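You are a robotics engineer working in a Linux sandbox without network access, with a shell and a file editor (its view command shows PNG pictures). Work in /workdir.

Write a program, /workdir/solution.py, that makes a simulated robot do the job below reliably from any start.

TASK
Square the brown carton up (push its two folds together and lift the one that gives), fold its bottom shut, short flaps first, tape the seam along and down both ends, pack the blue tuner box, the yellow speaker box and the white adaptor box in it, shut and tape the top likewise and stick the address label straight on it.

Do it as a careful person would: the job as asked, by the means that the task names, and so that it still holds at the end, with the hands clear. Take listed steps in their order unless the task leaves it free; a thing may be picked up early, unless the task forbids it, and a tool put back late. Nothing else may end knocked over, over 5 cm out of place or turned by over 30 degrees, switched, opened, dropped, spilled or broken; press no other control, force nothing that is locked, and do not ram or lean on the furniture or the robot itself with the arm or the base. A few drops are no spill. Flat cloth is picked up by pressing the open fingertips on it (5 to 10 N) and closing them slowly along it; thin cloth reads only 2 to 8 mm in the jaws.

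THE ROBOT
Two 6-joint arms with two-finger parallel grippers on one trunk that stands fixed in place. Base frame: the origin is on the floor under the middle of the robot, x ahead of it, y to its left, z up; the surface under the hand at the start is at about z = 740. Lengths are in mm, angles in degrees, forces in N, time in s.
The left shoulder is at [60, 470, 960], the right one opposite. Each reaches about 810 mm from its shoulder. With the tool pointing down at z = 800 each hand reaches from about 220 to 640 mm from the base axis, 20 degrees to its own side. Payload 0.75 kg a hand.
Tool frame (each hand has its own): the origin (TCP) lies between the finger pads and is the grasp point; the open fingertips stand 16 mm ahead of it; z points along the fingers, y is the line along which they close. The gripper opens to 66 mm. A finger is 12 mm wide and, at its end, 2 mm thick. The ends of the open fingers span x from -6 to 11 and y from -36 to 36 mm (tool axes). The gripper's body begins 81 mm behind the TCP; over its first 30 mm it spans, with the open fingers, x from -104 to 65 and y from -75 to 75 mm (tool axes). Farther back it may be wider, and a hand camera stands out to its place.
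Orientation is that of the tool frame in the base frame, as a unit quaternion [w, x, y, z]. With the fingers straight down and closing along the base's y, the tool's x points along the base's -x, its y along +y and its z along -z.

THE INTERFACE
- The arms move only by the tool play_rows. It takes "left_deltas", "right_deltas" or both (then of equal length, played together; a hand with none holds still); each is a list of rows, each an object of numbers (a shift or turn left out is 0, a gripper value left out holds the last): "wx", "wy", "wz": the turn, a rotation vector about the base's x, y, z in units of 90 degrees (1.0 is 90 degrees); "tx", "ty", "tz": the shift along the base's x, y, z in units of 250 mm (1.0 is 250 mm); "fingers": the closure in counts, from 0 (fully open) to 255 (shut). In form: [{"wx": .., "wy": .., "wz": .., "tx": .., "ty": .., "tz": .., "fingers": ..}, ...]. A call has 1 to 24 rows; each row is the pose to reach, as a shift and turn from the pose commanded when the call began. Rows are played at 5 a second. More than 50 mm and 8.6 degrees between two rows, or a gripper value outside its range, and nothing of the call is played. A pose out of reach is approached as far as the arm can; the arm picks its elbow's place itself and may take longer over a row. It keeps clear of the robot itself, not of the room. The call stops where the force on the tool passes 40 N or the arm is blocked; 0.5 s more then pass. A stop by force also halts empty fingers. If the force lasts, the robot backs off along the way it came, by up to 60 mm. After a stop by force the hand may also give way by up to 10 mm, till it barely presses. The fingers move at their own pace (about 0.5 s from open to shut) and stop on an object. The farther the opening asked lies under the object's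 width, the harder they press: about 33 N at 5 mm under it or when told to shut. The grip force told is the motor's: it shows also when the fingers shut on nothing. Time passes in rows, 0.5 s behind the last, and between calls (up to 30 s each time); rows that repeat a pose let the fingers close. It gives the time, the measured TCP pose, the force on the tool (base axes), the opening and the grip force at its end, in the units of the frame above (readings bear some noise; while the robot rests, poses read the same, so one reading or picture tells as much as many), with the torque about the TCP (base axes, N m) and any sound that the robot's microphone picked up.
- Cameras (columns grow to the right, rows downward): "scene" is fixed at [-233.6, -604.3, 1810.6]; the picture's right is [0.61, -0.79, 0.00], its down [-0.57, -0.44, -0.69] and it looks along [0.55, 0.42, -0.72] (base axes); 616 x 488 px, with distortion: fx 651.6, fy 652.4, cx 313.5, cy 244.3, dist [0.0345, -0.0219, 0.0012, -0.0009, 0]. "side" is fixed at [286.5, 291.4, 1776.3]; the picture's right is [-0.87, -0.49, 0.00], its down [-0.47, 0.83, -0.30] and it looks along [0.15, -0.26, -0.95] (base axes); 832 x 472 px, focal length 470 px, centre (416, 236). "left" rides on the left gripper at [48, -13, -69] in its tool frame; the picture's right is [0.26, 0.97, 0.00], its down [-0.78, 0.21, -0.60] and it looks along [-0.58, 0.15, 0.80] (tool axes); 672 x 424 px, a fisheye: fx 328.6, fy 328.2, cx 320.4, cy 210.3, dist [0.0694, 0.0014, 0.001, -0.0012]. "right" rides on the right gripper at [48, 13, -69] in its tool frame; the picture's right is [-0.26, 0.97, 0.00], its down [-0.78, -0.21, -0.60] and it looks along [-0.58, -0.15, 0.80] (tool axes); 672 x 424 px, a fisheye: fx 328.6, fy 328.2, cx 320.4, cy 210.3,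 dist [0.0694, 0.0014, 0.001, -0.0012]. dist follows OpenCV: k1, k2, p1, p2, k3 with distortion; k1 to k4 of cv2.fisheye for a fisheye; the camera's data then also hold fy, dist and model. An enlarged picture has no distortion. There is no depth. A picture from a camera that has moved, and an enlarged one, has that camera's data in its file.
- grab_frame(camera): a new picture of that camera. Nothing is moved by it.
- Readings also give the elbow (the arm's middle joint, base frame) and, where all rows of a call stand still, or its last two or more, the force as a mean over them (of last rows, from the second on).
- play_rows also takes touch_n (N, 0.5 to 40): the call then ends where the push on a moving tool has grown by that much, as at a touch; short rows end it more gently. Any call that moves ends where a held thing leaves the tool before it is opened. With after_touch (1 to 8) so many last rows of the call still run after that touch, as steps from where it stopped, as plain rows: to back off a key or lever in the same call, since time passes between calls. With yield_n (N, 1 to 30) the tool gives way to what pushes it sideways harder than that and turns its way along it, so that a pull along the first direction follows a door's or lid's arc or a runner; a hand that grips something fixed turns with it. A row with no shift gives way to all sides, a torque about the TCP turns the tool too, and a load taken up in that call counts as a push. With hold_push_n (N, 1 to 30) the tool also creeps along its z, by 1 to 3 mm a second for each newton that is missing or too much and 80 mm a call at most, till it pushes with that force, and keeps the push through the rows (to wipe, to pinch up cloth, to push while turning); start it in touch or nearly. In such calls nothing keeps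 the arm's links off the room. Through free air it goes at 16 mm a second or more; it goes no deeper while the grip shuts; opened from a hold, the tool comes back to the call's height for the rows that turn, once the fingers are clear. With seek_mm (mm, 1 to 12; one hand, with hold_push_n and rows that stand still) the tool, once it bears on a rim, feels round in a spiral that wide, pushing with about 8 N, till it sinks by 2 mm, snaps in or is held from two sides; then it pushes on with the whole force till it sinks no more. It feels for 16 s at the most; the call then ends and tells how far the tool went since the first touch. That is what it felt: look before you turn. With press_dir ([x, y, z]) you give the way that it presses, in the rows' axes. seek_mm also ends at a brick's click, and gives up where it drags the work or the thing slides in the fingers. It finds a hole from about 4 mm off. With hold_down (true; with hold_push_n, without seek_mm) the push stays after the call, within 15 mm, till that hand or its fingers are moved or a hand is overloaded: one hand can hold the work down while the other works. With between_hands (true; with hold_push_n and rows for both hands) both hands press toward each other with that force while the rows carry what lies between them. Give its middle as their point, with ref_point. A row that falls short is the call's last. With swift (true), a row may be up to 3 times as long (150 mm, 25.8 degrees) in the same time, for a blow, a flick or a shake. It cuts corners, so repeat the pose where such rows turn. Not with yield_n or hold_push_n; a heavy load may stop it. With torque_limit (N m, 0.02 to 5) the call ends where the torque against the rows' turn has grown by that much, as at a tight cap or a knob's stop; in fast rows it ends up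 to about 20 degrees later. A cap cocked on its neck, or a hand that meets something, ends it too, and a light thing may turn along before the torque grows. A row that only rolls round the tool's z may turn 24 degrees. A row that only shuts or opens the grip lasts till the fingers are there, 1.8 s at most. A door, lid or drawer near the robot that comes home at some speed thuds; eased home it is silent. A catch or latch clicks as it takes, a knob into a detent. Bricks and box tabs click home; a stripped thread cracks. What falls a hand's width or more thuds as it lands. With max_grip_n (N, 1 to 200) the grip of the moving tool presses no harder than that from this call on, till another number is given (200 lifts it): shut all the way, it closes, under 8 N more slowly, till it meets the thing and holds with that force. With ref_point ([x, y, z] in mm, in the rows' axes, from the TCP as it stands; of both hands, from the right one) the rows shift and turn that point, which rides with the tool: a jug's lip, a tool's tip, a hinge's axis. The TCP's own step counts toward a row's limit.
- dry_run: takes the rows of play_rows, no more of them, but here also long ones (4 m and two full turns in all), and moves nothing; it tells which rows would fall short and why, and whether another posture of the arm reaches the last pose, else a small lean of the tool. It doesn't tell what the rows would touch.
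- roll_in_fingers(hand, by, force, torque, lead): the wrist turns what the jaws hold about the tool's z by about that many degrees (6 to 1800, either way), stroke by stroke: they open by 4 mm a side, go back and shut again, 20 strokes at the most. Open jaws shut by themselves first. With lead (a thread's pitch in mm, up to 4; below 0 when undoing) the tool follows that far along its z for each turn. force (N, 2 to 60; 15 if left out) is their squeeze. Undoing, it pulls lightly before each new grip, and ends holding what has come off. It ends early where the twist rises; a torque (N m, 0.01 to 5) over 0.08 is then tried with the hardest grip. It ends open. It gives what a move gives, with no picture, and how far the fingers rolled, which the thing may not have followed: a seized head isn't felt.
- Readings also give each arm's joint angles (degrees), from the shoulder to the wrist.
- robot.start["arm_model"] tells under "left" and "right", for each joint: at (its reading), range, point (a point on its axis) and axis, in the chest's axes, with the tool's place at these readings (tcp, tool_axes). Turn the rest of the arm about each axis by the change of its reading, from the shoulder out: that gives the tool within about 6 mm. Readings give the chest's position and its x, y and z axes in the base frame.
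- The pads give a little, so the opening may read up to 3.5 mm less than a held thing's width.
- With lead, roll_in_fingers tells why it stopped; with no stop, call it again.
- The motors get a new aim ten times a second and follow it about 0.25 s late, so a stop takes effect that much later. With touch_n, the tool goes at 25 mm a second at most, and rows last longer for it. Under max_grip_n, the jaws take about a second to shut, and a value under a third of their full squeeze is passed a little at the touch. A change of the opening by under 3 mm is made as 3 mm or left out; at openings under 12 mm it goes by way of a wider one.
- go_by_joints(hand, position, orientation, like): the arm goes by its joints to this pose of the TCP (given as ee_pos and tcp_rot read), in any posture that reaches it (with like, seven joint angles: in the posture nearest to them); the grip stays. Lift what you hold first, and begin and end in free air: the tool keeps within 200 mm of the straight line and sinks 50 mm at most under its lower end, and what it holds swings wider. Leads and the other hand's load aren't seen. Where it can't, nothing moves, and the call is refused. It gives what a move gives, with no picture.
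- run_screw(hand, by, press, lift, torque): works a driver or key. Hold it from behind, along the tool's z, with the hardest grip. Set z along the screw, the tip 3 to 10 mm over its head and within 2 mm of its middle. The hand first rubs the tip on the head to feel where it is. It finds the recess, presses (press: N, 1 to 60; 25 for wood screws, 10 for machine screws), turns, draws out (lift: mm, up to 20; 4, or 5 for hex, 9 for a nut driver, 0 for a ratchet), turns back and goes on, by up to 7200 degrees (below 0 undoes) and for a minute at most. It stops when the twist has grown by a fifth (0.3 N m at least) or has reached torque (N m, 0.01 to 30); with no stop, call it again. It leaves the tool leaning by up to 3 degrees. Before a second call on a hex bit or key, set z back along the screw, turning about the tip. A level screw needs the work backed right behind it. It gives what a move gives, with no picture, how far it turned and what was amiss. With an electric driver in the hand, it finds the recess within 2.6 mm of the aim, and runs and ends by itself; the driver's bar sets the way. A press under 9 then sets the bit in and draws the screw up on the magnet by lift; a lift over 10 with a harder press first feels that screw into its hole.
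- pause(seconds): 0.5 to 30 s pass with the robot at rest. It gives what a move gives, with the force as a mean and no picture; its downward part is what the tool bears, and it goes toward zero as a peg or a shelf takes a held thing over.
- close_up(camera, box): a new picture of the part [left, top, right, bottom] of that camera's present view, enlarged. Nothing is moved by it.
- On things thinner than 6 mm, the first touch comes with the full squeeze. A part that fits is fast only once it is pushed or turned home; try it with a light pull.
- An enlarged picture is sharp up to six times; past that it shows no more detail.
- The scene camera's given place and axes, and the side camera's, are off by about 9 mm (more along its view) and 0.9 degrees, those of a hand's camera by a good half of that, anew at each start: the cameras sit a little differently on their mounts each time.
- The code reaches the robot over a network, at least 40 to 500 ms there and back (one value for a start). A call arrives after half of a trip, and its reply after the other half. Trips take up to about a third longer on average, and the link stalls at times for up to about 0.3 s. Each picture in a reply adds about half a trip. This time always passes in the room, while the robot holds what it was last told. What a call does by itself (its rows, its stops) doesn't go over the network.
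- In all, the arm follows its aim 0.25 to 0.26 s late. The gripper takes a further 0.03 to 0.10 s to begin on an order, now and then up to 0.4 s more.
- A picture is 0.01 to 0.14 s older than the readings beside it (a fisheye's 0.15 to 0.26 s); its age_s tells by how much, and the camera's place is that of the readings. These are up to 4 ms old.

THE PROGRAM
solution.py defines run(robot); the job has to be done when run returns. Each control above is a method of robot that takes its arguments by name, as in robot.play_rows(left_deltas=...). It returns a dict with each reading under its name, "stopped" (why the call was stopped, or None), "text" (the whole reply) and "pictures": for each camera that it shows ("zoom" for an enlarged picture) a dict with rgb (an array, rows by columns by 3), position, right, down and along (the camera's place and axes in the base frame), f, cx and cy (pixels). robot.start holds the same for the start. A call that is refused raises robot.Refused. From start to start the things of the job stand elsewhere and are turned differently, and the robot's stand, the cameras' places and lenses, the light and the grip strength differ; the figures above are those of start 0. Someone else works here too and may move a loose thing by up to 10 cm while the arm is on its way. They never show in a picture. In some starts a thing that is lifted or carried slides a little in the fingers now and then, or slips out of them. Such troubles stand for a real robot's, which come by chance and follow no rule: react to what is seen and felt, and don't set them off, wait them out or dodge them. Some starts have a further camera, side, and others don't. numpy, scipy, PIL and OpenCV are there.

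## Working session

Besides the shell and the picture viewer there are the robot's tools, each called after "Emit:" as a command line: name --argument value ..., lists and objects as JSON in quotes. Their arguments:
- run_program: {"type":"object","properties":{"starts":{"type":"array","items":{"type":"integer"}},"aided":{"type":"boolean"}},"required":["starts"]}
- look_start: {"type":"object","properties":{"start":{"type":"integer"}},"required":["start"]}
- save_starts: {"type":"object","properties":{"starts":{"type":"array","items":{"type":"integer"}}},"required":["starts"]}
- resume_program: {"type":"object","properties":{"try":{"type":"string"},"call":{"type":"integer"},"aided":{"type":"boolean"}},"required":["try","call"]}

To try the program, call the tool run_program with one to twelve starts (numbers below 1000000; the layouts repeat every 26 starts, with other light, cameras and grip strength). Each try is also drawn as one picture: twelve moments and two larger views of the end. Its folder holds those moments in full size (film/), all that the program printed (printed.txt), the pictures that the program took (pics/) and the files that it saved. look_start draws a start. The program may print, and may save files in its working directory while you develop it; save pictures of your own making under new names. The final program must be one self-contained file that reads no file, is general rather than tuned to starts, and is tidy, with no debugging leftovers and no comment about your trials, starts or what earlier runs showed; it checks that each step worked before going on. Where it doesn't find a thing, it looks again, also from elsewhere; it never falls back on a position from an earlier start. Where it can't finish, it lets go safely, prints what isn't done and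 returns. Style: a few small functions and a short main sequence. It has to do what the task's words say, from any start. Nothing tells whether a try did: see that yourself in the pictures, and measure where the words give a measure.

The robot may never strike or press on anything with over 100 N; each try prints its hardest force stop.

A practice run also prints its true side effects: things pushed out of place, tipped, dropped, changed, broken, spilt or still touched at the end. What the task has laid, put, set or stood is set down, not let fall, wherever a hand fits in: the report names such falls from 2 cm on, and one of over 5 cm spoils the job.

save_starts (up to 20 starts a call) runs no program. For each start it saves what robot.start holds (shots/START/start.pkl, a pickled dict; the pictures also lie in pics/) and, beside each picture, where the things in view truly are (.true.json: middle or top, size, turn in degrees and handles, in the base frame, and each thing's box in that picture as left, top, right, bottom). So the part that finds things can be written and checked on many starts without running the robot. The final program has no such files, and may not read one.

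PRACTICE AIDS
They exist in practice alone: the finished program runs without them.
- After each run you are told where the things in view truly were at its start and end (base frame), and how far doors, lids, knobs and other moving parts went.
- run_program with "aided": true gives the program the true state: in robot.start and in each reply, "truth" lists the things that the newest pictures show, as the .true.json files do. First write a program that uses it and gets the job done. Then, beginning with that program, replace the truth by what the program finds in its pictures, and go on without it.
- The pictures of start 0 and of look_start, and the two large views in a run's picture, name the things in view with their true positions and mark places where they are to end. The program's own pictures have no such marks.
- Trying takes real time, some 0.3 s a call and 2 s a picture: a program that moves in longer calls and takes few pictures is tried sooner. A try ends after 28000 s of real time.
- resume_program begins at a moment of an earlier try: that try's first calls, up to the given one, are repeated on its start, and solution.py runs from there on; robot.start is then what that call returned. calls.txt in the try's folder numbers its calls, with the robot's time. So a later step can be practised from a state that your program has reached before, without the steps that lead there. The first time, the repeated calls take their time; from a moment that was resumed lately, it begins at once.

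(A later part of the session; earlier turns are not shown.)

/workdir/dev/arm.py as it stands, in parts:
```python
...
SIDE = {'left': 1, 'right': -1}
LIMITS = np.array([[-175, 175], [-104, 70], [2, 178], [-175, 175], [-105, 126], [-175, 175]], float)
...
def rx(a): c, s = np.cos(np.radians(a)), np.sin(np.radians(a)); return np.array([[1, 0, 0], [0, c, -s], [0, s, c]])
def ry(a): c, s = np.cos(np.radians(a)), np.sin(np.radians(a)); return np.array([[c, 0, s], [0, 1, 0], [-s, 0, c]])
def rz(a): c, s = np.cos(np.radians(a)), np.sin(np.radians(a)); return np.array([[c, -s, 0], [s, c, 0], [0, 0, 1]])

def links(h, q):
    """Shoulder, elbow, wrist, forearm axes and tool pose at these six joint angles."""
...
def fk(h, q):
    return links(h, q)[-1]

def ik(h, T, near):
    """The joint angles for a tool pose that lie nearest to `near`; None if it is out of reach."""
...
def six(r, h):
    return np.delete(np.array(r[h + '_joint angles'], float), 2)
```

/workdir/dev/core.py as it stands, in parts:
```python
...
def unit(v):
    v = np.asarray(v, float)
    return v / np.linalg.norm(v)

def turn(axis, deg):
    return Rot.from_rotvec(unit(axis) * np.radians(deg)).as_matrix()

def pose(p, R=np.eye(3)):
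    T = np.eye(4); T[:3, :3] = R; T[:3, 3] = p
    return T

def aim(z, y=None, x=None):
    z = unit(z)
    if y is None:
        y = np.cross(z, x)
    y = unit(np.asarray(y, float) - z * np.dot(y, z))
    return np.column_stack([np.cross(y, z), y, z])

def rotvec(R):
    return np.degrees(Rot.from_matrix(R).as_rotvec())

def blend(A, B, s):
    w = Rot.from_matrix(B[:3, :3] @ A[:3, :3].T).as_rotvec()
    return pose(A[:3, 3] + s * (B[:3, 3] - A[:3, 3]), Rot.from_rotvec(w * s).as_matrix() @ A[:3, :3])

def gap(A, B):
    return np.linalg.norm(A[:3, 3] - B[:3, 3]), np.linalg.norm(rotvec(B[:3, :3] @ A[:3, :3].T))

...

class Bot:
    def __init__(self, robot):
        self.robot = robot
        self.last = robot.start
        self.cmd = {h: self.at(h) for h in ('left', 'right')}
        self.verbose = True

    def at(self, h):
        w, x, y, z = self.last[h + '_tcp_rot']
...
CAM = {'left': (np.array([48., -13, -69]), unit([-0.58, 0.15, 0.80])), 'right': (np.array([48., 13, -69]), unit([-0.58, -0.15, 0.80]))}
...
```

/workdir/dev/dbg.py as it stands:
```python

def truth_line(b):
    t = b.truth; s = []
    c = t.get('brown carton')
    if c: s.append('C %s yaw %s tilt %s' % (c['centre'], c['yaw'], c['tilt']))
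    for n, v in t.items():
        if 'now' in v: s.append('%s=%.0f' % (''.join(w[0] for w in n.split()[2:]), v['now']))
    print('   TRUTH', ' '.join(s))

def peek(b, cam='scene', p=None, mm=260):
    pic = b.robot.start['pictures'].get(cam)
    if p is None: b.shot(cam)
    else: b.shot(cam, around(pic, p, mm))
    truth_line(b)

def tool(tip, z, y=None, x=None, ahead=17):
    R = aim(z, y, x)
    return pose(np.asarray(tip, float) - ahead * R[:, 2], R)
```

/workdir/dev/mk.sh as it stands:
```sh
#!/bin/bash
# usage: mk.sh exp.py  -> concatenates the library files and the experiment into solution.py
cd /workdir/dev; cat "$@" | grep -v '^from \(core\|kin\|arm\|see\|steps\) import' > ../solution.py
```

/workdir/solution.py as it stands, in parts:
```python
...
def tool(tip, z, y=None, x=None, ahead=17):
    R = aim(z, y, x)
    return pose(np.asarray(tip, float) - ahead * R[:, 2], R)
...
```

Emit:
run_program --starts '[1]'

```text
start 1: the program ran to its end; ended at 308 s after 122 calls; force stops 0; side effects: none; picture: runs/007_start1/film.png
truly, at the start (base frame, mm): brown carton middle [467.0, 125.0, 742.0], turned -90.0 degrees; blue tuner box middle [572.0, 380.0, 768.0], turned -86.0 degrees; brown carton inside top [422.0, 125.0, 829.0], turned -90.0 degrees; yellow speaker box middle [477.0, 380.0, 766.0], turned -90.0 degrees; white adaptor box middle [377.0, 380.0, 772.0], turned -93.0 degrees; address label middle [537.0, -265.0, 823.0], turned -90.0 degrees; brown carton back bottom flap middle [373.0, -45.0, 752.0], turned to 0.1 degrees (shut 90.0, open 0.0); brown carton back wall middle [467.0, -45.0, 752.0], turned to 178.0 degrees (shut 90.0, open 0.0); brown carton front bottom flap middle [373.0, 125.0, 742.0],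 turned to -0.0 degrees (shut 90.0, open 0.0); brown carton left bottom flap middle [377.0, 160.0, 749.0], turned to 0.1 degrees (shut 90.0, open 0.0); order board middle [467.0, 380.0, 744.0], turned -90.0 degrees; brown carton left wall middle [467.0, 160.0, 749.0], turned to 2.0 degrees (shut 90.0, open 0.0); brown carton back top flap middle [561.0, -45.0, 752.0], turned to 0.1 degrees (shut 90.0, open 0.0); brown carton front top flap middle [561.0, 125.0, 742.0], turned to -0.0 degrees (shut 90.0, open 0.0); brown carton left top flap middle [557.0, 160.0, 749.0], turned to 0.1 degrees (shut 90.0, open 0.0); label feeder middle [563.0, -265.0, 785.0], turned -90.0 degrees
truly, at the end (base frame, mm): brown carton middle [467.0, 125.0, 742.0], turned -90.0 degrees; blue tuner box middle [572.0, 380.0, 768.0], turned -86.0 degrees; brown carton inside top [422.0, 125.0, 829.0], turned -90.0 degrees; yellow speaker box middle [477.0, 380.0, 766.0], turned -90.0 degrees; white adaptor box middle [377.0, 380.0, 772.0], turned -93.0 degrees; address label middle [537.0, -265.0, 823.0], turned -90.0 degrees; label feeder middle [563.0, -265.0, 785.0], turned -90.0 degrees; white lead middle [690.0, -493.0, 751.0]; white lead plug middle [596.0, -493.0, 752.0], turned 0.0 degrees; white lead plug middle [784.0, -493.0, 752.0], turned 179.0 degrees; red tape gun middle [456.0, -391.0, 777.0], turned 0.0 degrees; grey lead middle [690.0, -553.0, 751.0]; lead board middle [690.0, -548.0, 744.0], turned -90.0 degrees; packing board middle [467.0, -320.0, 744.0], turned -90.0 degrees; grey lead plug middle [584.0, -553.0, 752.0], turned -2.0 degrees; grey lead plug middle [797.0, -553.0, 752.0], turned -178.0 degrees
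truly, parts that move: brown carton back bottom flap turns from 90 (shut) to 0 (open) degrees: 0.1 at the start, 0.1 to 0.1 on the way, 0.1 at the end; brown carton back wall turns from 90 (shut) to 0 (open) degrees: 178 at the start, 178 to 178 on the way, 178 at the end; brown carton front bottom flap turns from 90 (shut) to 0 (open) degrees: -0 at the start, -0 to -0 on the way, -0 at the end; brown carton left bottom flap turns from 90 (shut) to 0 (open) degrees: 0.1 at the start, 0.1 to 0.1 on the way, 0.1 at the end; brown carton left wall turns from 90 (shut) to 0 (open) degrees: 2 at the start, 2 to 2 on the way, 2 at the end; brown carton back top flap turns from 90 (shut) to 0 (open) degrees: 0.1 at the start, 0.1 to 0.1 on the way, 0.1 at the end; brown carton front top flap turns from 90 (shut) to 0 (open) degrees: -0 at the start, -0 to -0 on the way, -0 at the end; brown carton left top flap turns from 90 (shut) to 0 (open) degrees: 0.1 at the start, 0.1 to 0.1 on the way, 0.1 at the end
```

```bash
cd /workdir/dev; cat > fit1.py <<'E'
import pickle,glob,sys
from arm import *
np.set_printoptions(precision=2)
log=pickle.load(open(sorted(glob.glob('/workdir/runs/*/log.pkl'))[-1],'rb'))
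def T_of(r,h):
    w,x,y,z=r[h+'_tcp_rot']; return pose(r[h+'_ee_pos'],Rot.from_quat([x,y,z,w]).as_matrix())
from PIL import Image, ImageDraw
im=Image.new('RGB',(1500,520),'white'); d=ImageDraw.Draw(im)
for a,h in enumerate(SIDE):
    dq=np.array([g[h]-p[h] for p,g,n,r1,r2 in log]); e1=np.array([six(r1,h)-g[h] for p,g,n,r1,r2 in log]); e2=np.array([six(r2,h)-g[h] for p,g,n,r1,r2 in log])
    print(h,'settle',np.abs(e1-e2).max(0), [r1['stopped'] for p,g,n,r1,r2 in log if r1['stopped']])
    for j in range(6):
        x0,y0=125+250*j,130+260*a
        d.line([x0-120,y0,x0+120,y0],fill='gray'); d.line([x0,y0-120,x0,y0+120],fill='gray')
        for k in (-2,-1,1,2): d.line([x0-120,y0-k*50,x0+120,y0-k*50],fill=(220,220,220))
        for x,y in zip(dq[:,j],e2[:,j]):
            u=x0+np.arcsinh(x)*22; v=y0-y*50; d.ellipse([u-2,v-2,u+2,v+2],fill='red')
im.save('/tmp/m.png')
E
python3 fit1.py
```

```text
left settle [0.2 0.2 0.3 0.4 0.3 0.3] []
right settle [0.1 0.2 0.3 0.7 0.5 0.4] []
```

View /tmp/m.png

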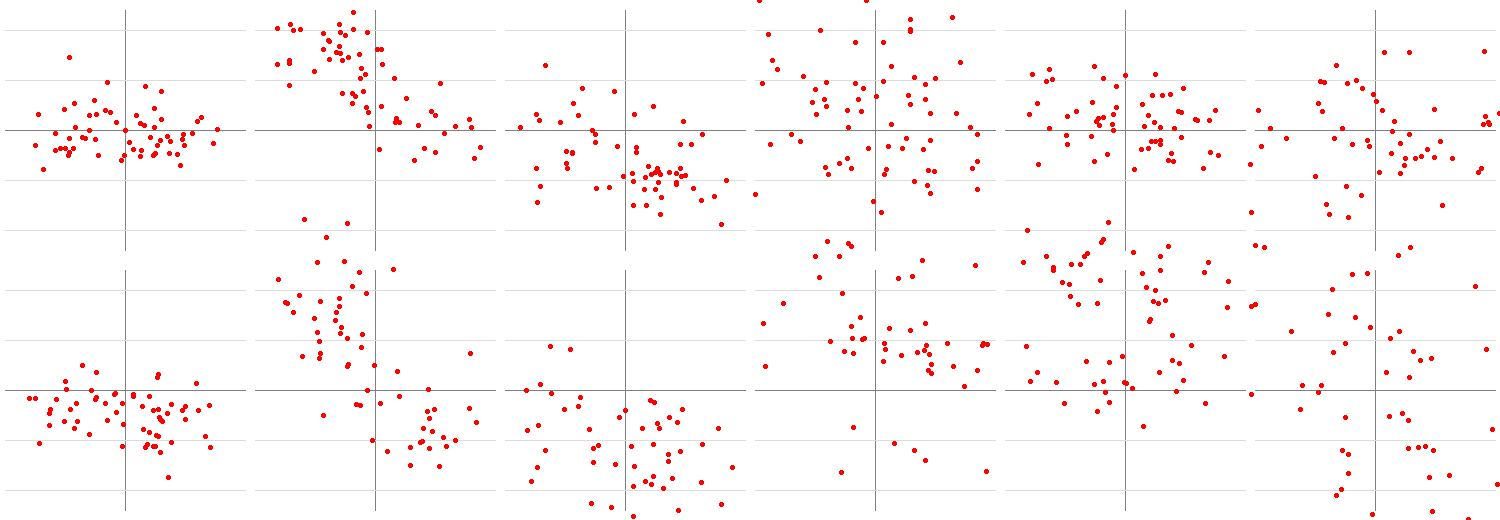

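```bash
cd /workdir/dev; cat >> arm.py <<'E'

def jacobian(h, q):
    """Tool shift (mm) and turn (degrees) per degree of each joint."""
    T = fk(h, q); cols = []
    for d in np.eye(6) * 0.01:
        U = fk(h, q + d)
        cols.append(np.r_[U[:3, 3] - T[:3, 3], rotvec(U[:3, :3] @ T[:3, :3].T)] / 0.01)
    return np.array(cols).T

def torques(r, h):
    J = jacobian(h, six(r, h))
    return J[:3].T @ r[h + '_force'] * (0.18 / np.pi) + J[3:].T @ r[h + '_ft_torque']
E
cat > fit1.py <<'E'
import pickle,glob,sys
from arm import *
np.set_printoptions(precision=2)
log=pickle.load(open(sorted(glob.glob('/workdir/runs/*/log.pkl'))[-1],'rb'))
def T_of(r,h):
    w,x,y,z=r[h+'_tcp_rot']; return pose(r[h+'_ee_pos'],Rot.from_quat([x,y,z,w]).as_matrix())
from PIL import Image, ImageDraw
im=Image.new('RGB',(1500,520),'white'); d=ImageDraw.Draw(im)
for a,h in enumerate(SIDE):
    dq=np.array([g[h]-p[h] for p,g,n,r1,r2 in log]); e2=np.array([six(r2,h)-g[h] for p,g,n,r1,r2 in log])
    tau=np.array([torques(r2,h) for p,g,n,r1,r2 in log])
    E=np.array([np.r_[T_of(r2,h)[:3,3]-fk(h,g[h])[:3,3], rotvec(T_of(r2,h)[:3,:3]@fk(h,g[h])[:3,:3].T)] for p,g,n,r1,r2 in log])
    print(h); print(E.reshape(6,10,6).mean(1))
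    for j in range(6):
        x0,y0=125+250*j,130+260*a
        d.line([x0-120,y0,x0+120,y0],fill='gray'); d.line([x0,y0-120,x0,y0+120],fill='gray')
        for k in (-2,-1,1,2): d.line([x0-120,y0-k*40,x0+120,y0-k*40],fill=(220,220,220))
        for x,y in zip(dq[:,j],tau[:,j]):
            u=x0+np.arcsinh(x)*22; v=y0-y*40*(1 if j<3 else 5); d.ellipse([u-2,v-2,u+2,v+2],fill='red')
im.save('/tmp/m.png')
print(set(k for l in log for k in l[3]))
E
python3 fit1.py
```

```text
left
[[ 2.4  -1.06 -3.57  0.39  0.91  0.02]
 [ 4.38 -0.71 -1.98 -0.38  0.98  0.39]
 [ 2.79 -0.39 -3.63  0.18  0.82  0.53]
 [ 3.45 -1.1  -1.7  -0.16  0.44 -0.23]
 [ 5.73 -0.47 -8.88  0.11  0.97 -0.37]
 [ 3.26 -1.5  -0.94 -0.25  0.36 -0.24]]
right
[[ 0.14  0.28 -0.61  0.39  2.14 -0.02]
 [ 0.57 -0.5   6.66  0.57  0.28 -0.13]
 [ 4.38  1.41  0.39  0.17  1.58  0.9 ]
 [ 1.47 -0.79  6.06  0.76  1.21 -0.23]
 [ 3.16  0.86  0.24  0.09  1.09  0.46]
 [ 0.72  0.51  0.57  0.56  1.4   0.33]]
{'left_grip_force', 'time', 'text', 'right_grip_force', 'right_ft_torque', 'left_elbow', "left joints allow a turn about the tool's z of", 'left_force', 'right_elbow', 'left_ft_torque', 'right_joint angles', 'chest axes', 'chest position', 'right_force', 'left_finger_gap', "right joints allow a turn about the tool's z of", 'left_tcp_rot', 'stopped', 'right_finger_gap', 'left_joint angles', 'left_ee_pos', 'right_tcp_rot', 'right_ee_pos'}
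```

View /tmp/m.png

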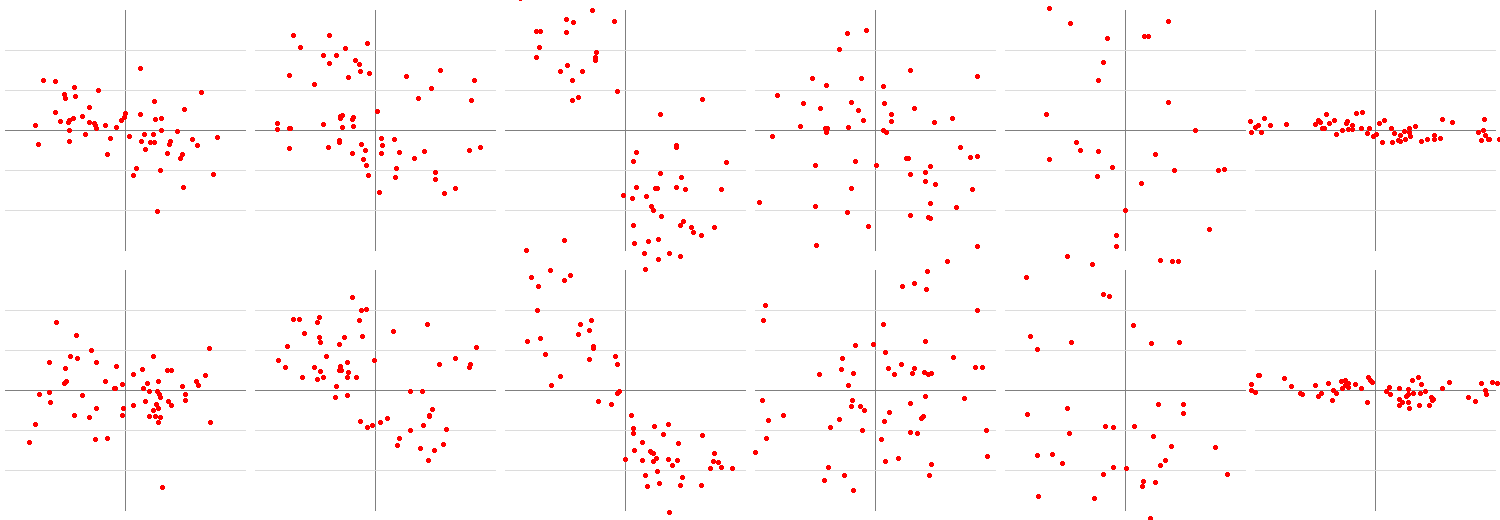

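```bash
cd /workdir/dev; cat > fit2.py <<'E'
import pickle,glob,sys
from arm import *
from scipy.optimize import least_squares
np.set_printoptions(precision=2)
log=pickle.load(open(sorted(glob.glob('/workdir/runs/*/log.pkl'))[-1],'rb'))
def T_of(r,h):
    w,x,y,z=r[h+'_tcp_rot']; return pose(r[h+'_ee_pos'],Rot.from_quat([x,y,z,w]).as_matrix())
def grav(h,q):
    def U(q):
        s,e,w,F,T=links(h,q); return np.array([e[2],w[2],T[2,3]])
    return np.array([(U(q+d)-U(q))/0.01 for d in np.eye(6)*0.01])*57.3/1000
from PIL import Image, ImageDraw
im=Image.new('RGB',(1500,520),'white'); d=ImageDraw.Draw(im)
for a,h in enumerate(SIDE):
    G=np.array([grav(h,g[h]) for p,g,n,r1,r2 in log]); Tc=[fk(h,g[h]) for p,g,n,r1,r2 in log]
    Q=np.array([six(r2,h) for p,g,n,r1,r2 in log])
    def model(x):
        dp,dR,db,off,c=x[:3],Rot.from_rotvec(np.radians(x[3:6])).as_matrix(),np.abs(x[6:12]),x[12:18],x[18:]
        qc=[ik(h,pose(T[:3,3]+dp,T[:3,:3]@dR),l[1][h]) for T,l in zip(Tc,log)]
        qc=np.array([l[1][h] if q is None else q for q,l in zip(qc,log)])
        sag=np.zeros_like(qc)+off
        sag[:,1]+=G[:,1]@c[0:3]; sag[:,2]+=G[:,2,1:]@c[3:5]; sag[:,3]+=G[:,3,2]*c[5]; sag[:,4]+=G[:,4,2]*c[6]
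        out=[]; q=log[0][0][h]
        for k in range(len(qc)):
            q=np.clip(Q[k-1] if k else q,qc[k]+sag[k]-db,qc[k]+sag[k]+db); out.append(q)
        return np.array(out),qc,sag
    f=lambda x:np.r_[(model(x)[0]-Q).ravel(),x[12:18]*0.3]
    s=least_squares(f,np.r_[np.zeros(6),np.ones(6)*.4,np.zeros(13)],loss='soft_l1',f_scale=.2)
    x=s.x; print(h,'dp',x[:3],'dR',x[3:6],'db',x[6:12],'off',x[12:18],'c',x[18:]); m,qc,sag=model(x); print('rms',(m-Q).std(0))
    dq=np.diff(np.r_[[log[0][0][h]],qc],axis=0); e=Q-qc-sag
    for j in range(6):
        x0,y0=125+250*j,130+260*a
        d.line([x0-120,y0,x0+120,y0],fill='gray'); d.line([x0,y0-120,x0,y0+120],fill='gray')
        for k in (-2,-1,1,2): d.line([x0-120,y0-k*50,x0+120,y0-k*50],fill=(220,220,220))
        for xx,y in zip(dq[:,j],e[:,j]):
            u=x0+np.arcsinh(xx)*22; v=y0-y*50; d.ellipse([u-2,v-2,u+2,v+2],fill='red')
im.save('/tmp/m.png')
E
python3 fit2.py; python3 -c "
import pickle
for s in range(6):
  r=pickle.load(open(f'/workdir/shots/{s}/start.pkl','rb'))
  print([(r[h+'_ee_pos'],r[h+'_tcp_rot'],r[h+'_force']) for h in ('left','right')])"
```

```text
left dp [ 0.35 -0.26  6.67] dR [ 0.18 -0.99  0.1 ] db [0.12 0.84 0.39 0.15 0.13 0.14] off [-0.01 -0.08 -0.23  0.04 -0.09  0.  ] c [-0.98 -1.77 -1.03 -1.71 -0.41 -2.09 -0.92]
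rms [0.18 0.19 0.22 0.21 0.19 0.2 ]
right dp [-0.29  0.28 14.09] dR [-1.31 -0.93 -0.01] db [ 0.14  0.92  0.29  0.11  0.15 -0.16] off [-0.06  0.47 -0.31 -0.03 -0.03  0.  ] c [-3.69  0.42 -1.13 -1.49 -0.41 -2.51 -0.74]
rms [0.13 0.21 0.27 0.21 0.22 0.28]
[([371.2, 193.3, 1017.1], [-0.005, -0.001, 1.0, 0.005], [0.4, 0.3, -0.4]), ([342.6, -89.7, 1040.8], [-0.004, -0.002, 1.0, -0.004], [-0.1, 0.3, 0.2])]
[([429.2, 406.7, 1030.5], [-0.006, 0.0, 1.0, 0.002], [-0.3, -0.9, 0.4]), ([353.4, 2.2, 964.5], [-0.005, -0.002, 1.0, -0.007], [-0.6, -0.5, -0.3])]
[([439.8, 382.3, 1051.2], [-0.004, 0.0, 1.0, 0.001], [0.0, 0.1, 0.1]), ([345.7, -73.6, 966.4], [-0.004, -0.001, 1.0, -0.006], [0.4, -0.1, 0.4])]
[([347.8, 233.1, 1038.6], [-0.004, 0.0, 1.0, 0.004], [0.1, 0.3, -0.2]), ([336.4, -110.4, 1006.9], [-0.004, -0.001, 1.0, -0.005], [0.1, 0.9, -0.6])]
[([313.2, 166.5, 1057.5], [-0.003, 0.0, 1.0, 0.005], [-0.7, -0.7, 0.6]), ([337.0, -108.0, 1004.6], [-0.004, -0.001, 1.0, -0.005], [0.5, -0.9, -0.3])]
[([324.0, 143.7, 1060.7], [-0.003, 0.0, 1.0, 0.005], [0.9, 0.5, -0.5]), ([278.9, -78.1, 1070.4], [-0.002, -0.001, 1.0, -0.004], [-0.9, -0.4, -0.9])]
```

View /tmp/m.png

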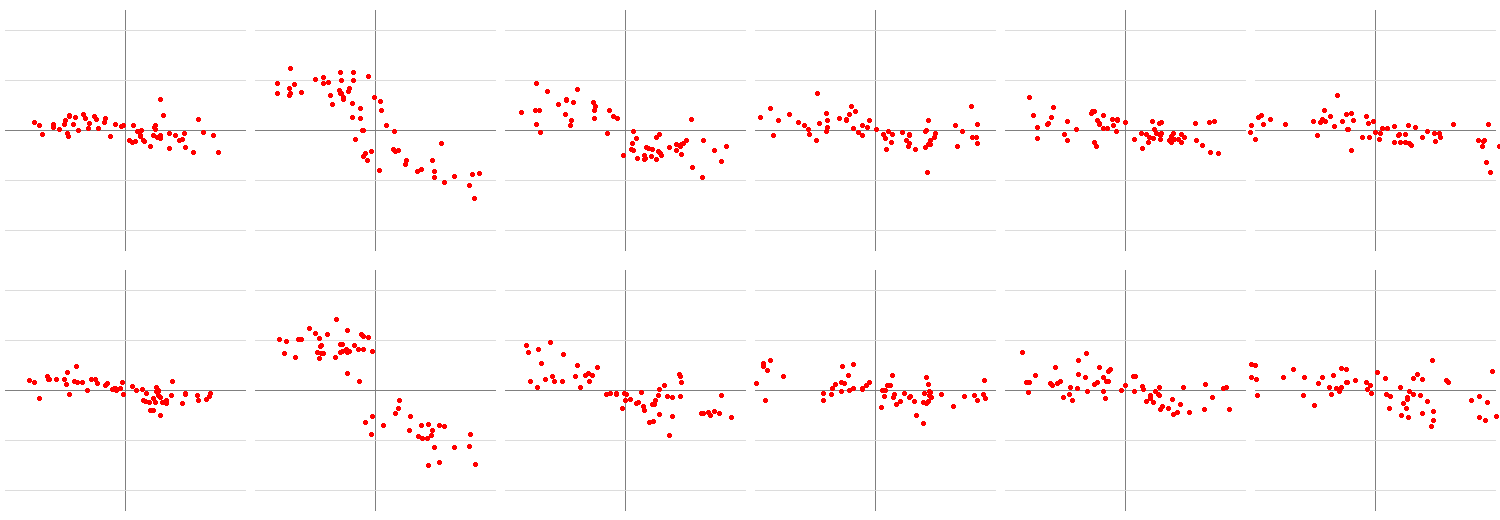

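```bash
cd /workdir
ls runs dev
```

```text
dev:
arm.py
core.py
dbg.py
e1.py
e2.py
e3.py
e4.py
fit1.py
fit2.py
kin.py
mk.sh
mont.py

runs:
002_start0
004_start0
005_start0
006_start0
007_start1
```

```bash
cd /workdir/dev; python3 - <<'E'
s=open('core.py').read()
i=s.index('class Bot:'); j=s.index("CAM = {")
open('core.py','w').write(s[:i]+s[j:])
E
cat > bot.py <<'E'
from arm import *

STICK = np.array([0.12, 0.85, 0.35, 0.12, 0.13, 0.13])

def sag(h, q):
    """How far the arm's own weight turns each joint off its command."""
    shoulder, elbow, wrist, F, T = links(h, q)
    out = rz(-SIDE[h] * q[0])[:, 0]; hand = T[:3, 3] - wrist
    bend = F @ rx(-SIDE[h] * q[3])[:, 1]
    down = np.cross(hand, -Z)
    return np.array([0, (2.0 * (elbow - shoulder) + 1.0 * (wrist - shoulder) + 1.0 * (T[:3, 3] - shoulder)) @ out,
                     (1.6 * (wrist - elbow) + 0.4 * (T[:3, 3] - elbow)) @ out,
                     -SIDE[h] * 2.3 * down @ F[:, 0], 0.85 * down @ bend, 0]) / 1000

class Bot:
    def __init__(self, robot):
        self.robot, self.last = robot, robot.start
        self.q = {h: six(self.last, h) for h in SIDE}
        self.drag = {h: np.zeros(6) for h in SIDE}
        self.cmd = {h: self.command(h, self.q[h], self.drag[h]) for h in SIDE}
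        self.log = open('log.txt', 'w'); self.calls = 0; self.truth = {t['name']: t for t in robot.start.get('truth', [])}

    def say(self, *a):
        print(*a, file=self.log, flush=True)

    def command(self, h, q, drag):
        return fk(h, q - sag(h, q) + STICK * drag)

    def at(self, h):
        w, x, y, z = self.last[h + '_tcp_rot']
        return pose(self.last[h + '_ee_pos'], Rot.from_quat([x, y, z, w]).as_matrix())

    def want(self, h):
        return fk(h, self.q[h])

    def report(self, hands):
        r = self.last
        for h in hands:
            A, W = self.at(h), self.want(h)
            self.say('  #%d t=%.0f' % (self.calls, r['time']), h[0], A[:3, 3].round(), 'err', A[:3, 3] - W[:3, 3], rotvec(A[:3, :3] @ W[:3, :3].T), 'F', np.round(r[h + '_force']), 'gap', r[h + '_finger_gap'], 'q', six(r, h).round(), (r['stopped'] or '')[:90], [l for l in r['text'].split('\n') if 'sound' in l or 'hear' in l] or '')

    def play(self, paths, fingers={}, free=False, **kw):
        """paths: hand -> joint angles, row by row."""
        n = len(next(iter(paths.values())))
        for i in range(0, n, 24):
            args, plan = {}, {}
            for h, path in paths.items():
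                q, drag, C, rows, plan[h] = self.q[h], self.drag[h], self.cmd[h], [], []
                prev = C
                for nxt in path[i:i + 24]:
                    drag = np.clip(drag + (nxt - q) / 0.15, -1, 1); q = nxt
                    T = self.command(h, q, drag)
                    d, a = gap(prev, T)
                    prev = T = blend(prev, T, min(1, 49.5 / max(d, 1), 8.5 / max(a, 1)))
                    row = dict(zip(('tx', 'ty', 'tz', 'wx', 'wy', 'wz'), map(float, np.r_[(T[:3, 3] - C[:3, 3]) / 250, rotvec(T[:3, :3] @ C[:3, :3].T) / 90])))
                    if fingers.get(h) is not None: row['fingers'] = int(fingers[h])
                    rows.append(row); plan[h].append((q, drag, T))
                args[h + '_deltas'] = rows
            self.last = self.robot.play_rows(**args, **kw); self.calls += 1
            for h in paths:
                self.q[h], self.drag[h], self.cmd[h] = plan[h][-1]
            self.report(paths)
            if self.last['stopped']:
                for h in paths:
                    self.q[h] = ik(h, self.at(h), six(self.last, h)); self.cmd[h] = self.at(h)
                return False
        if free:
            for h in paths:
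                A, W, C = self.at(h), self.want(h), self.cmd[h]
                self.cmd[h] = pose(C[:3, 3] + free * (A[:3, 3] - W[:3, 3]), turn(rotvec(A[:3, :3] @ W[:3, :3].T) + 1e-9, free * gap(A, W)[1]) @ C[:3, :3])
        return True

    def move(self, left=None, right=None, mm=36, deg=6.5, lf=None, rf=None, **kw):
        """Each goal is a pose (straight line) or six joint angles (line in joint space), or a list of such."""
        goals = {h: (g if isinstance(g, list) else [g]) for h, g in (('left', left), ('right', right)) if g is not None}
        paths = {h: [self.q[h]] for h in goals}
        for k in range(max(map(len, goals.values()))):
            nxt = {h: g[min(k, len(g) - 1)] for h, g in goals.items()}
            def leg(h, n):
                q, g = paths[h][-1], nxt[h]
                if g.ndim == 1: return [q + (g - q) * (i + 1) / n for i in range(n)]
                A, out = fk(h, q), []
                for i in range(n):
                    q = ik(h, blend(A, g, (i + 1) / n), q)
                    if q is None or (q < LIMITS[:, 0]).any() or (q > LIMITS[:, 1]).any(): raise ValueError('%s out of reach %s %s' % (h, g[:3, 3], q))
                    out.append(q)
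                return out
            n = 1
            for h in goals:
                Ts = [fk(h, q) for q in [paths[h][-1]] + leg(h, 8)]
                n = max(n, *(int(np.ceil(8 * max(d / mm, a / deg))) for d, a in map(gap, Ts, Ts[1:])))
            for h in goals: paths[h] += leg(h, n)
        return self.play({h: p[1:] for h, p in paths.items()}, {'left': lf, 'right': rf}, **kw)

    def shot(self, cam, box=None):
        r = self.robot.grab_frame(camera=cam) if box is None else self.robot.close_up(camera=cam, box=[int(b) for b in box])
        self.calls += 1
        self.truth = {t['name']: t for t in r.get('truth', [])}
        return next(iter(r['pictures'].values()))
E
sed -i 's/print(.   TRUTH., /b.say("   TRUTH", /' dbg.py
sed -i 's/kin\\|arm/kin\\|bot\\|arm/' mk.sh; cat mk.sh | tail -1
cat > e5.py <<'E'
import pickle
def run(robot):
    b = Bot(robot); rng = np.random.default_rng(1); log = []; things = dict(b.truth)
    c = np.array([*b.truth['brown carton inside']['top'][:2], 745]) + [45, -85, 0]
    park = np.array([0, -20, 105, 0, 80, 0.])
    b.move(left=park, right=park, free=1)
    for h in SIDE:
        for i in range(12):
            while True:
                eye = c + unit(rng.normal(size=3) * [.4, .5, 0] + [-.3, .25 * SIDE[h], 1]) * rng.uniform(330, 450)
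                z = unit(c - eye); a = rng.uniform(0, 2 * np.pi)
                R = aim(z, x=[np.cos(a), np.sin(a), 0]) @ ry(22)
                T = pose(eye - R @ CAM[h][0], R); q = ik(h, T, park)
                if q is None or not (15 < q[4] < 115 and abs(q[3]) < 120 and abs(q[5]) < 160 and 12 < q[2] < 150 and q[1] < 65): continue
                if all(fk(h, b.q[h] + (q - b.q[h]) * s)[2, 3] > 920 and fk(h, b.q[h] + (q - b.q[h]) * s)[0, 3] < 640 for s in np.linspace(0, 1, 12)): break
            b.move(**{h: q}, free=0.5)
            b.move(**{h: q})
            pic = b.shot(h); things.update(b.truth)
            log.append((h, six(b.last, h), b.at(h), b.drag[h], pic, b.last[h + '_force'], b.last[h + '_ft_torque']))
        b.move(**{h: park})
    pickle.dump((log, things), open('cal.pkl', 'wb'))
E
./mk.sh core.py arm.py bot.py dbg.py e5.py
```

```text
cd /workdir/dev; cat "$@" | grep -v '^from \(core\|kin\|bot\|arm\|see\|steps\) import' > ../solution.py
```

Emit:
run_program --starts '[0,1,7]' --aided true

```text
start 0: the program ran to its end; ended at 171 s after 85 calls; force stops 0; side effects: none; picture: runs/008_start0/film.png
truly, at the start (base frame, mm): brown carton middle [432.0, -24.0, 742.0], turned -88.0 degrees; blue tuner box middle [438.0, 407.0, 768.0], turned 5.0 degrees; brown carton inside top [387.0, -26.0, 829.0], turned -88.0 degrees; yellow speaker box middle [440.0, 312.0, 766.0], turned 1.0 degrees; white adaptor box middle [442.0, 212.0, 772.0], turned -2.0 degrees; address label middle [522.0, -402.0, 823.0], turned -89.0 degrees; order board middle [440.0, 302.0, 744.0], turned 1.0 degrees; brown carton front bottom flap middle [338.0, -27.0, 742.0], turned to -0.0 degrees (shut 90.0, open 0.0); brown carton back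 bottom flap middle [343.0, -197.0, 752.0], turned to 0.1 degrees (shut 90.0, open 0.0); brown carton left bottom flap middle [341.0, 8.0, 749.0], turned to 0.1 degrees (shut 90.0, open 0.0); brown carton back wall middle [437.0, -194.0, 752.0], turned to 178.0 degrees (shut 90.0, open 0.0); brown carton left wall middle [431.0, 11.0, 749.0], turned to 2.0 degrees (shut 90.0, open 0.0); brown carton right bottom flap middle [348.0, -232.0, 745.0], turned to -0.1 degrees (shut 90.0, open 0.0); brown carton right wall middle [438.0, -230.0, 745.0], turned to 2.0 degrees (shut 90.0, open 0.0); brown carton left top flap middle [521.0, 14.0, 749.0], turned to 0.1 degrees (shut 90.0, open 0.0); brown carton front top flap middle [526.0, -21.0, 742.0], turned to -0.0 degrees (shut 90.0, open 0.0)
truly, at the end (base frame, mm): blue tuner box middle [438.0, 407.0, 768.0], turned 5.0 degrees; brown carton inside top [387.0, -26.0, 829.0], turned -88.0 degrees; yellow speaker box middle [440.0, 312.0, 766.0], turned 1.0 degrees; white adaptor box middle [442.0, 212.0, 772.0], turned -2.0 degrees; address label middle [522.0, -402.0, 823.0], turned -89.0 degrees; red tape gun middle [443.0, -531.0, 777.0], turned 1.0 degrees; packing board middle [453.0, -459.0, 744.0], turned -89.0 degrees; label feeder middle [548.0, -402.0, 785.0], turned -89.0 degrees; order board middle [440.0, 302.0, 744.0], turned 1.0 degrees; brown carton right bottom flap middle [348.0, -232.0, 745.0], turned to -0.1 degrees (shut 90.0, open 0.0); brown carton right wall middle [438.0, -230.0, 745.0], turned to 2.0 degrees (shut 90.0, open 0.0); brown carton back bottom flap middle [343.0, -197.0, 752.0], turned to 0.1 degrees (shut 90.0, open 0.0); brown carton back wall middle [437.0, -194.0, 752.0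], turned to 178.0 degrees (shut 90.0, open 0.0); white lead plug middle [596.0, -643.0, 752.0], turned 0.0 degrees
truly, parts that move: brown carton front bottom flap turns from 90 (shut) to 0 (open) degrees: -0 at the start, -0 to -0 on the way, -0 at the end; brown carton back bottom flap turns from 90 (shut) to 0 (open) degrees: 0.1 at the start, 0.1 to 0.1 on the way, 0.1 at the end; brown carton left bottom flap turns from 90 (shut) to 0 (open) degrees: 0.1 at the start, 0.1 to 0.1 on the way, 0.1 at the end; brown carton back wall turns from 90 (shut) to 0 (open) degrees: 178 at the start, 178 to 178 on the way, 178 at the end; brown carton left wall turns from 90 (shut) to 0 (open) degrees: 2 at the start, 2 to 2 on the way, 2 at the end; brown carton right bottom flap turns from 90 (shut) to 0 (open) degrees: -0.1 at the start, -0.1 to -0.1 on the way, -0.1 at the end; brown carton right wall turns from 90 (shut) to 0 (open) degrees: 2 at the start, 2 to 2 on the way, 2 at the end; brown carton left top flap turns from 90 (shut) to 0 (open) degrees: 0.1 at the start, 0.1 to 0.1 on the way, 0.1 at the end

start 1: the program ran to its end; ended at 187 s after 84 calls; force stops 0; side effects: none; picture: runs/008_start1/film.png
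truly, at the start (base frame, mm): brown carton middle [467.0, 125.0, 742.0], turned -90.0 degrees; blue tuner box middle [572.0, 380.0, 768.0], turned -86.0 degrees; brown carton inside top [422.0, 125.0, 829.0], turned -90.0 degrees; yellow speaker box middle [477.0, 380.0, 766.0], turned -90.0 degrees; white adaptor box middle [377.0, 380.0, 772.0], turned -93.0 degrees; address label middle [537.0, -265.0, 823.0], turned -90.0 degrees; brown carton back bottom flap middle [373.0, -45.0, 752.0], turned to 0.1 degrees (shut 90.0, open 0.0); brown carton back wall middle [467.0, -45.0, 752.0], turned to 178.0 degrees (shut 90.0, open 0.0); brown carton front bottom flap middle [373.0, 125.0, 742.0], turned to -0.0 degrees (shut 90.0, open 0.0); brown carton left bottom flap middle [377.0, 160.0, 749.0], turned to 0.1 degrees (shut 90.0, open 0.0); order board middle [467.0, 380.0, 744.0], turned -90.0 degrees; brown carton left wall middle [467.0, 160.0, 749.0], turned to 2.0 degrees (shut 90.0, open 0.0); brown carton back top flap middle [561.0, -45.0, 752.0], turned to 0.1 degrees (shut 90.0, open 0.0); brown carton front top flap middle [561.0, 125.0, 742.0], turned to -0.0 degrees (shut 90.0, open 0.0); brown carton left top flap middle [557.0, 160.0, 749.0], turned to 0.1 degrees (shut 90.0, open 0.0); label feeder middle [563.0, -265.0, 785.0], turned -90.0 degrees
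truly, at the end (base frame, mm): brown carton middle [467.0, 125.0, 742.0], turned -90.0 degrees; blue tuner box middle [572.0, 380.0, 768.0], turned -86.0 degrees; brown carton inside top [422.0, 125.0, 829.0], turned -90.0 degrees; yellow speaker box middle [477.0, 380.0, 766.0], turned -90.0 degrees; white adaptor box middle [377.0, 380.0, 772.0], turned -93.0 degrees; address label middle [537.0, -265.0, 823.0], turned -90.0 degrees; red tape gun middle [456.0, -391.0, 777.0], turned 0.0 degrees; order board middle [467.0, 380.0, 744.0], turned -90.0 degrees; packing board middle [467.0, -320.0, 744.0], turned -90.0 degrees; white lead plug middle [596.0, -493.0, 752.0], turned 0.0 degrees; blue lead plug middle [554.0, -608.0, 752.0], turned -4.0 degrees; grey lead plug middle [584.0, -553.0, 752.0], turned -2.0 degrees; label feeder middle [563.0, -265.0, 785.0], turned -90.0 degrees
truly, parts that move: brown carton back bottom flap turns from 90 (shut) to 0 (open) degrees: 0.1 at the start, 0.1 to 0.1 on the way, 0.1 at the end; brown carton back wall turns from 90 (shut) to 0 (open) degrees: 178 at the start, 178 to 178 on the way, 178 at the end; brown carton front bottom flap turns from 90 (shut) to 0 (open) degrees: -0 at the start, -0 to -0 on the way, -0 at the end; brown carton left bottom flap turns from 90 (shut) to 0 (open) degrees: 0.1 at the start, 0.1 to 0.1 on the way, 0.1 at the end; brown carton left wall turns from 90 (shut) to 0 (open) degrees: 2 at the start, 2 to 2 on the way, 2 at the end; brown carton back top flap turns from 90 (shut) to 0 (open) degrees: 0.1 at the start, 0.1 to 0.1 on the way, 0.1 at the end; brown carton front top flap turns from 90 (shut) to 0 (open) degrees: -0 at the start, -0 to -0 on the way, -0 at the end; brown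 carton left top flap turns from 90 (shut) to 0 (open) degrees: 0.1 at the start, 0.1 to 0.1 on the way, 0.1 at the end

start 7: the program ran to its end; ended at 188 s after 85 calls; force stops 0; side effects: none; picture: runs/008_start7/film.png
truly, at the start (base frame, mm): brown carton middle [391.0, 70.0, 742.0], turned -90.0 degrees; blue tuner box middle [547.0, 318.0, 768.0], turned -86.0 degrees; brown carton inside top [346.0, 70.0, 829.0], turned -90.0 degrees; yellow speaker box middle [452.0, 317.0, 766.0], turned -89.0 degrees; white adaptor box middle [352.0, 316.0, 772.0], turned -92.0 degrees; address label middle [513.0, -354.0, 823.0], turned -95.0 degrees; brown carton back wall middle [391.0, -100.0, 752.0], turned to 178.0 degrees (shut 90.0, open 0.0); brown carton back bottom flap middle [298.0, -100.0, 752.0], turned to 0.1 degrees (shut 90.0, open 0.0); brown carton right wall middle [392.0, -135.0, 745.0], turned to 2.0 degrees (shut 90.0, open 0.0); brown carton right bottom flap middle [302.0, -136.0, 745.0], turned to -0.1 degrees (shut 90.0, open 0.0); brown carton back top flap middle [485.0, -99.0, 752.0], turned to 0.1 degrees (shut 90.0, open 0.0); order board middle [442.0, 317.0, 744.0], turned -89.0 degrees; brown carton right top flap middle [482.0, -135.0, 745.0], turned to -0.1 degrees (shut 90.0, open 0.0); brown carton front bottom flap middle [297.0, 69.0, 742.0], turned to -0.0 degrees (shut 90.0, open 0.0); brown carton left wall middle [390.0, 105.0, 749.0], turned to 2.0 degrees (shut 90.0, open 0.0); brown carton left bottom flap middle [300.0, 105.0, 749.0], turned to 0.1 degrees (shut 90.0, open 0.0)
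truly, at the end (base frame, mm): blue tuner box middle [547.0, 318.0, 768.0], turned -86.0 degrees; brown carton inside top [346.0, 70.0, 829.0], turned -90.0 degrees; yellow speaker box middle [452.0, 317.0, 766.0], turned -89.0 degrees; white adaptor box middle [352.0, 316.0, 772.0], turned -92.0 degrees; address label middle [513.0, -354.0, 823.0], turned -95.0 degrees; red tape gun middle [421.0, -473.0, 777.0], turned -5.0 degrees; packing board middle [439.0, -402.0, 744.0], turned -95.0 degrees; label feeder middle [539.0, -356.0, 785.0], turned -95.0 degrees; order board middle [442.0, 317.0, 744.0], turned -89.0 degrees; white lead plug middle [546.0, -593.0, 752.0], turned 0.0 degrees; grey lead plug middle [533.0, -653.0, 752.0], turned -2.0 degrees; yellow cloth middle [620.0, 534.0, 760.0], its own corners [[527.0, 603.0, 741.0], [562.0, 502.0, 741.0], [683.0, 439.0, 741.0], [613.0, 620.0, 758.0]], 22% lying open; blue lead plug middle [503.0, -708.0, 752.0], turned -4.0 degrees
truly, parts that move: brown carton back wall turns from 90 (shut) to 0 (open) degrees: 178 at the start, 178 to 178 on the way, 178 at the end; brown carton back bottom flap turns from 90 (shut) to 0 (open) degrees: 0.1 at the start, 0.1 to 0.1 on the way, 0.1 at the end; brown carton right wall turns from 90 (shut) to 0 (open) degrees: 2 at the start, 2 to 2 on the way, 2 at the end; brown carton right bottom flap turns from 90 (shut) to 0 (open) degrees: -0.1 at the start, -0.1 to -0.1 on the way, -0.1 at the end; brown carton back top flap turns from 90 (shut) to 0 (open) degrees: 0.1 at the start, 0.1 to 0.1 on the way, 0.1 at the end; brown carton right top flap turns from 90 (shut) to 0 (open) degrees: -0.1 at the start, -0.1 to -0.1 on the way, -0.1 at the end; brown carton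 front bottom flap turns from 90 (shut) to 0 (open) degrees: -0 at the start, -0 to -0 on the way, -0 at the end; brown carton left wall turns from 90 (shut) to 0 (open) degrees: 2 at the start, 2 to 2 on the way, 2 at the end
```

```bash
cd /workdir; ls runs; grep -v TRUTH runs/*_start7/log.txt | cut -c1-150 | awk 'NR%3==0' | head -24; dev/mont.py last '0' -c 6 -s 0.4
```

```text
002_start0
004_start0
005_start0
006_start0
007_start1
008_start0
008_start1
008_start7
  #2 t=7 l [ 361.  175. 1053.] err [-0.8  1.2 -0.5] [-0.   0.1  0.2] F [-9.  8. -5.] gap 66.0 q [ 40.   6.  84.  11.  82. -28.]  
  #6 t=11 l [ 323.  127. 1052.] err [ 0.2 -0.6  1.7] [-0.1 -0.3  0. ] F [-4.  6. -2.] gap 66.0 q [ 54.   7.  83.  -3.  80. -17.]  
  #11 t=24 l [297. 204. 921.] err [ 1.7 -2.1 -1.7] [-0.2 -0.5 -0.5] F [10. -6. -2.] gap 66.0 q [ 33.  10. 110.  30.  72. -51.]  
  #15 t=36 l [ 414.  109. 1055.] err [-0.4 -0.   2.5] [-0.2 -0.1  0.1] F [-11.  12.  -6.] gap 66.0 q [ 44.  31.  46.   3. 101. -60.]  
  #19 t=44 l [ 245.   75. 1033.] err [-0.9 -2.   0.1] [-0.1 -0.3  0.3] F [  3. -10.   2.] gap 66.0 q [  74.   -8.  117.  -38.   33. -145.]  
  #23 t=50 l [ 296.  -17. 1079.] err [-0.4  0.6  1.5] [-0.2 -0.1 -0.2] F [-4. 16. -7.] gap 66.0 q [  75.   26.   56.  -31.   82. -119.]  
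  #27 t=61 l [360. 194. 954.] err [ 1.5 -0.1 -3.2] [-0.2  0.2  0.4] F [ 6. -3. -4.] gap 66.0 q [ 20.  10. 113.  58.  66.  10.]  
  #32 t=69 l [384. 110. 957.] err [ 2.  -0.6 -3.7] [0.3 0.4 0.1] F [11. -9.  1.] gap 66.0 q [ 46.  19.  85.   6.  64. -42.]  
  #36 t=78 l [ 272.  -22. 1067.] err [-1.6  1.   2.1] [-0.2 -0.3 -0.3] F [-5. 15. -8.] gap 66.0 q [ 69.  23.  59.  -5.  78. 138.]  
  #40 t=84 l [ 324.   71. 1051.] err [-0.6 -0.7 -3.4] [ 0.4  0.3 -0.1] F [  6. -10.   1.] gap 66.0 q [53. 22. 61. 10. 94. 37.]  
  #44 t=95 r [ 522. -180.  937.] err [0.5 0.8 4. ] [ 0.3 -0.4  0.1] F [-9. -2.  1.] gap 66.0 q [ 14.  56.  46.  62. 102.  93.]  
  #48 t=105 r [ 251. -116. 1038.] err [-0.7  0.5 -2.3] [-0.2 -0.3 -0.3] F [ 2. 10.  2.] gap 66.0 q [ 77.   2.  97. -32.  76. -19.]  
  #53 t=114 r [ 274. -171.  924.] err [0.2 1.5 0.6] [-0.1  0.2 -0. ] F [ 8.  6. -2.] gap 66.0 q [ 44.  -7. 135.  49.  27.   5.]  
  #57 t=122 r [ 342. -150. 1022.] err [-0.2 -0.1  0. ] [-0.   0.1  0.1] F [ 1.  2. -5.] gap 66.0 q [ 41.  -9. 120.  34.  31. 148.]  
  #61 t=138 r [ 163.   23. 1011.] err [ 0.  -1.2  2.4] [ 0.7  0.  -0.2] F [  2. -12.  -2.] gap 66.0 q [  96.   22.   83.  -53.   75. -126.]  
  #65 t=146 r [ 508. -140.  966.] err [-1.  -0.7  4.2] [ 0.2 -0.7  0.4] F [-16. -10.  -5.] gap 66.0 q [ 30.  54.  23.  20. 107. -88.]  
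  #69 t=154 r [ 365. -286.  934.] err [ 1.  -0.1 -1.9] [ 0.2  0.1 -0.7] F [ 9.  1. -3.] gap 66.0 q [  5.  12. 117.  54.  75. -32.]  
  #74 t=161 r [ 278.  -94. 1079.] err [ 1.4 -2.  -4. ] [-0.1  0.1  0.1] F [ 1.  1. -4.] gap 66.0 q [ 57.  -6.  99.   9.  56. 126.]  
  #78 t=174 r [ 157.   16. 1018.] err [-0.9  1.6  3.9] [ 0.7  0.3 -0.2] F [  3. -13.  -2.] gap 66.0 q [ 99.  29.  75. -58.  89. -83.]  
  #82 t=178 r [209. -27. 956.] err [-0.5  0.8 -0.4] [-0.3 -0.4  0.1] F [-1. 11. -3.] gap 66.0 q [ 92.  17. 106. -67.  61. -86.]  
/workdir/runs/008_start7 22 (1608, 676)
```

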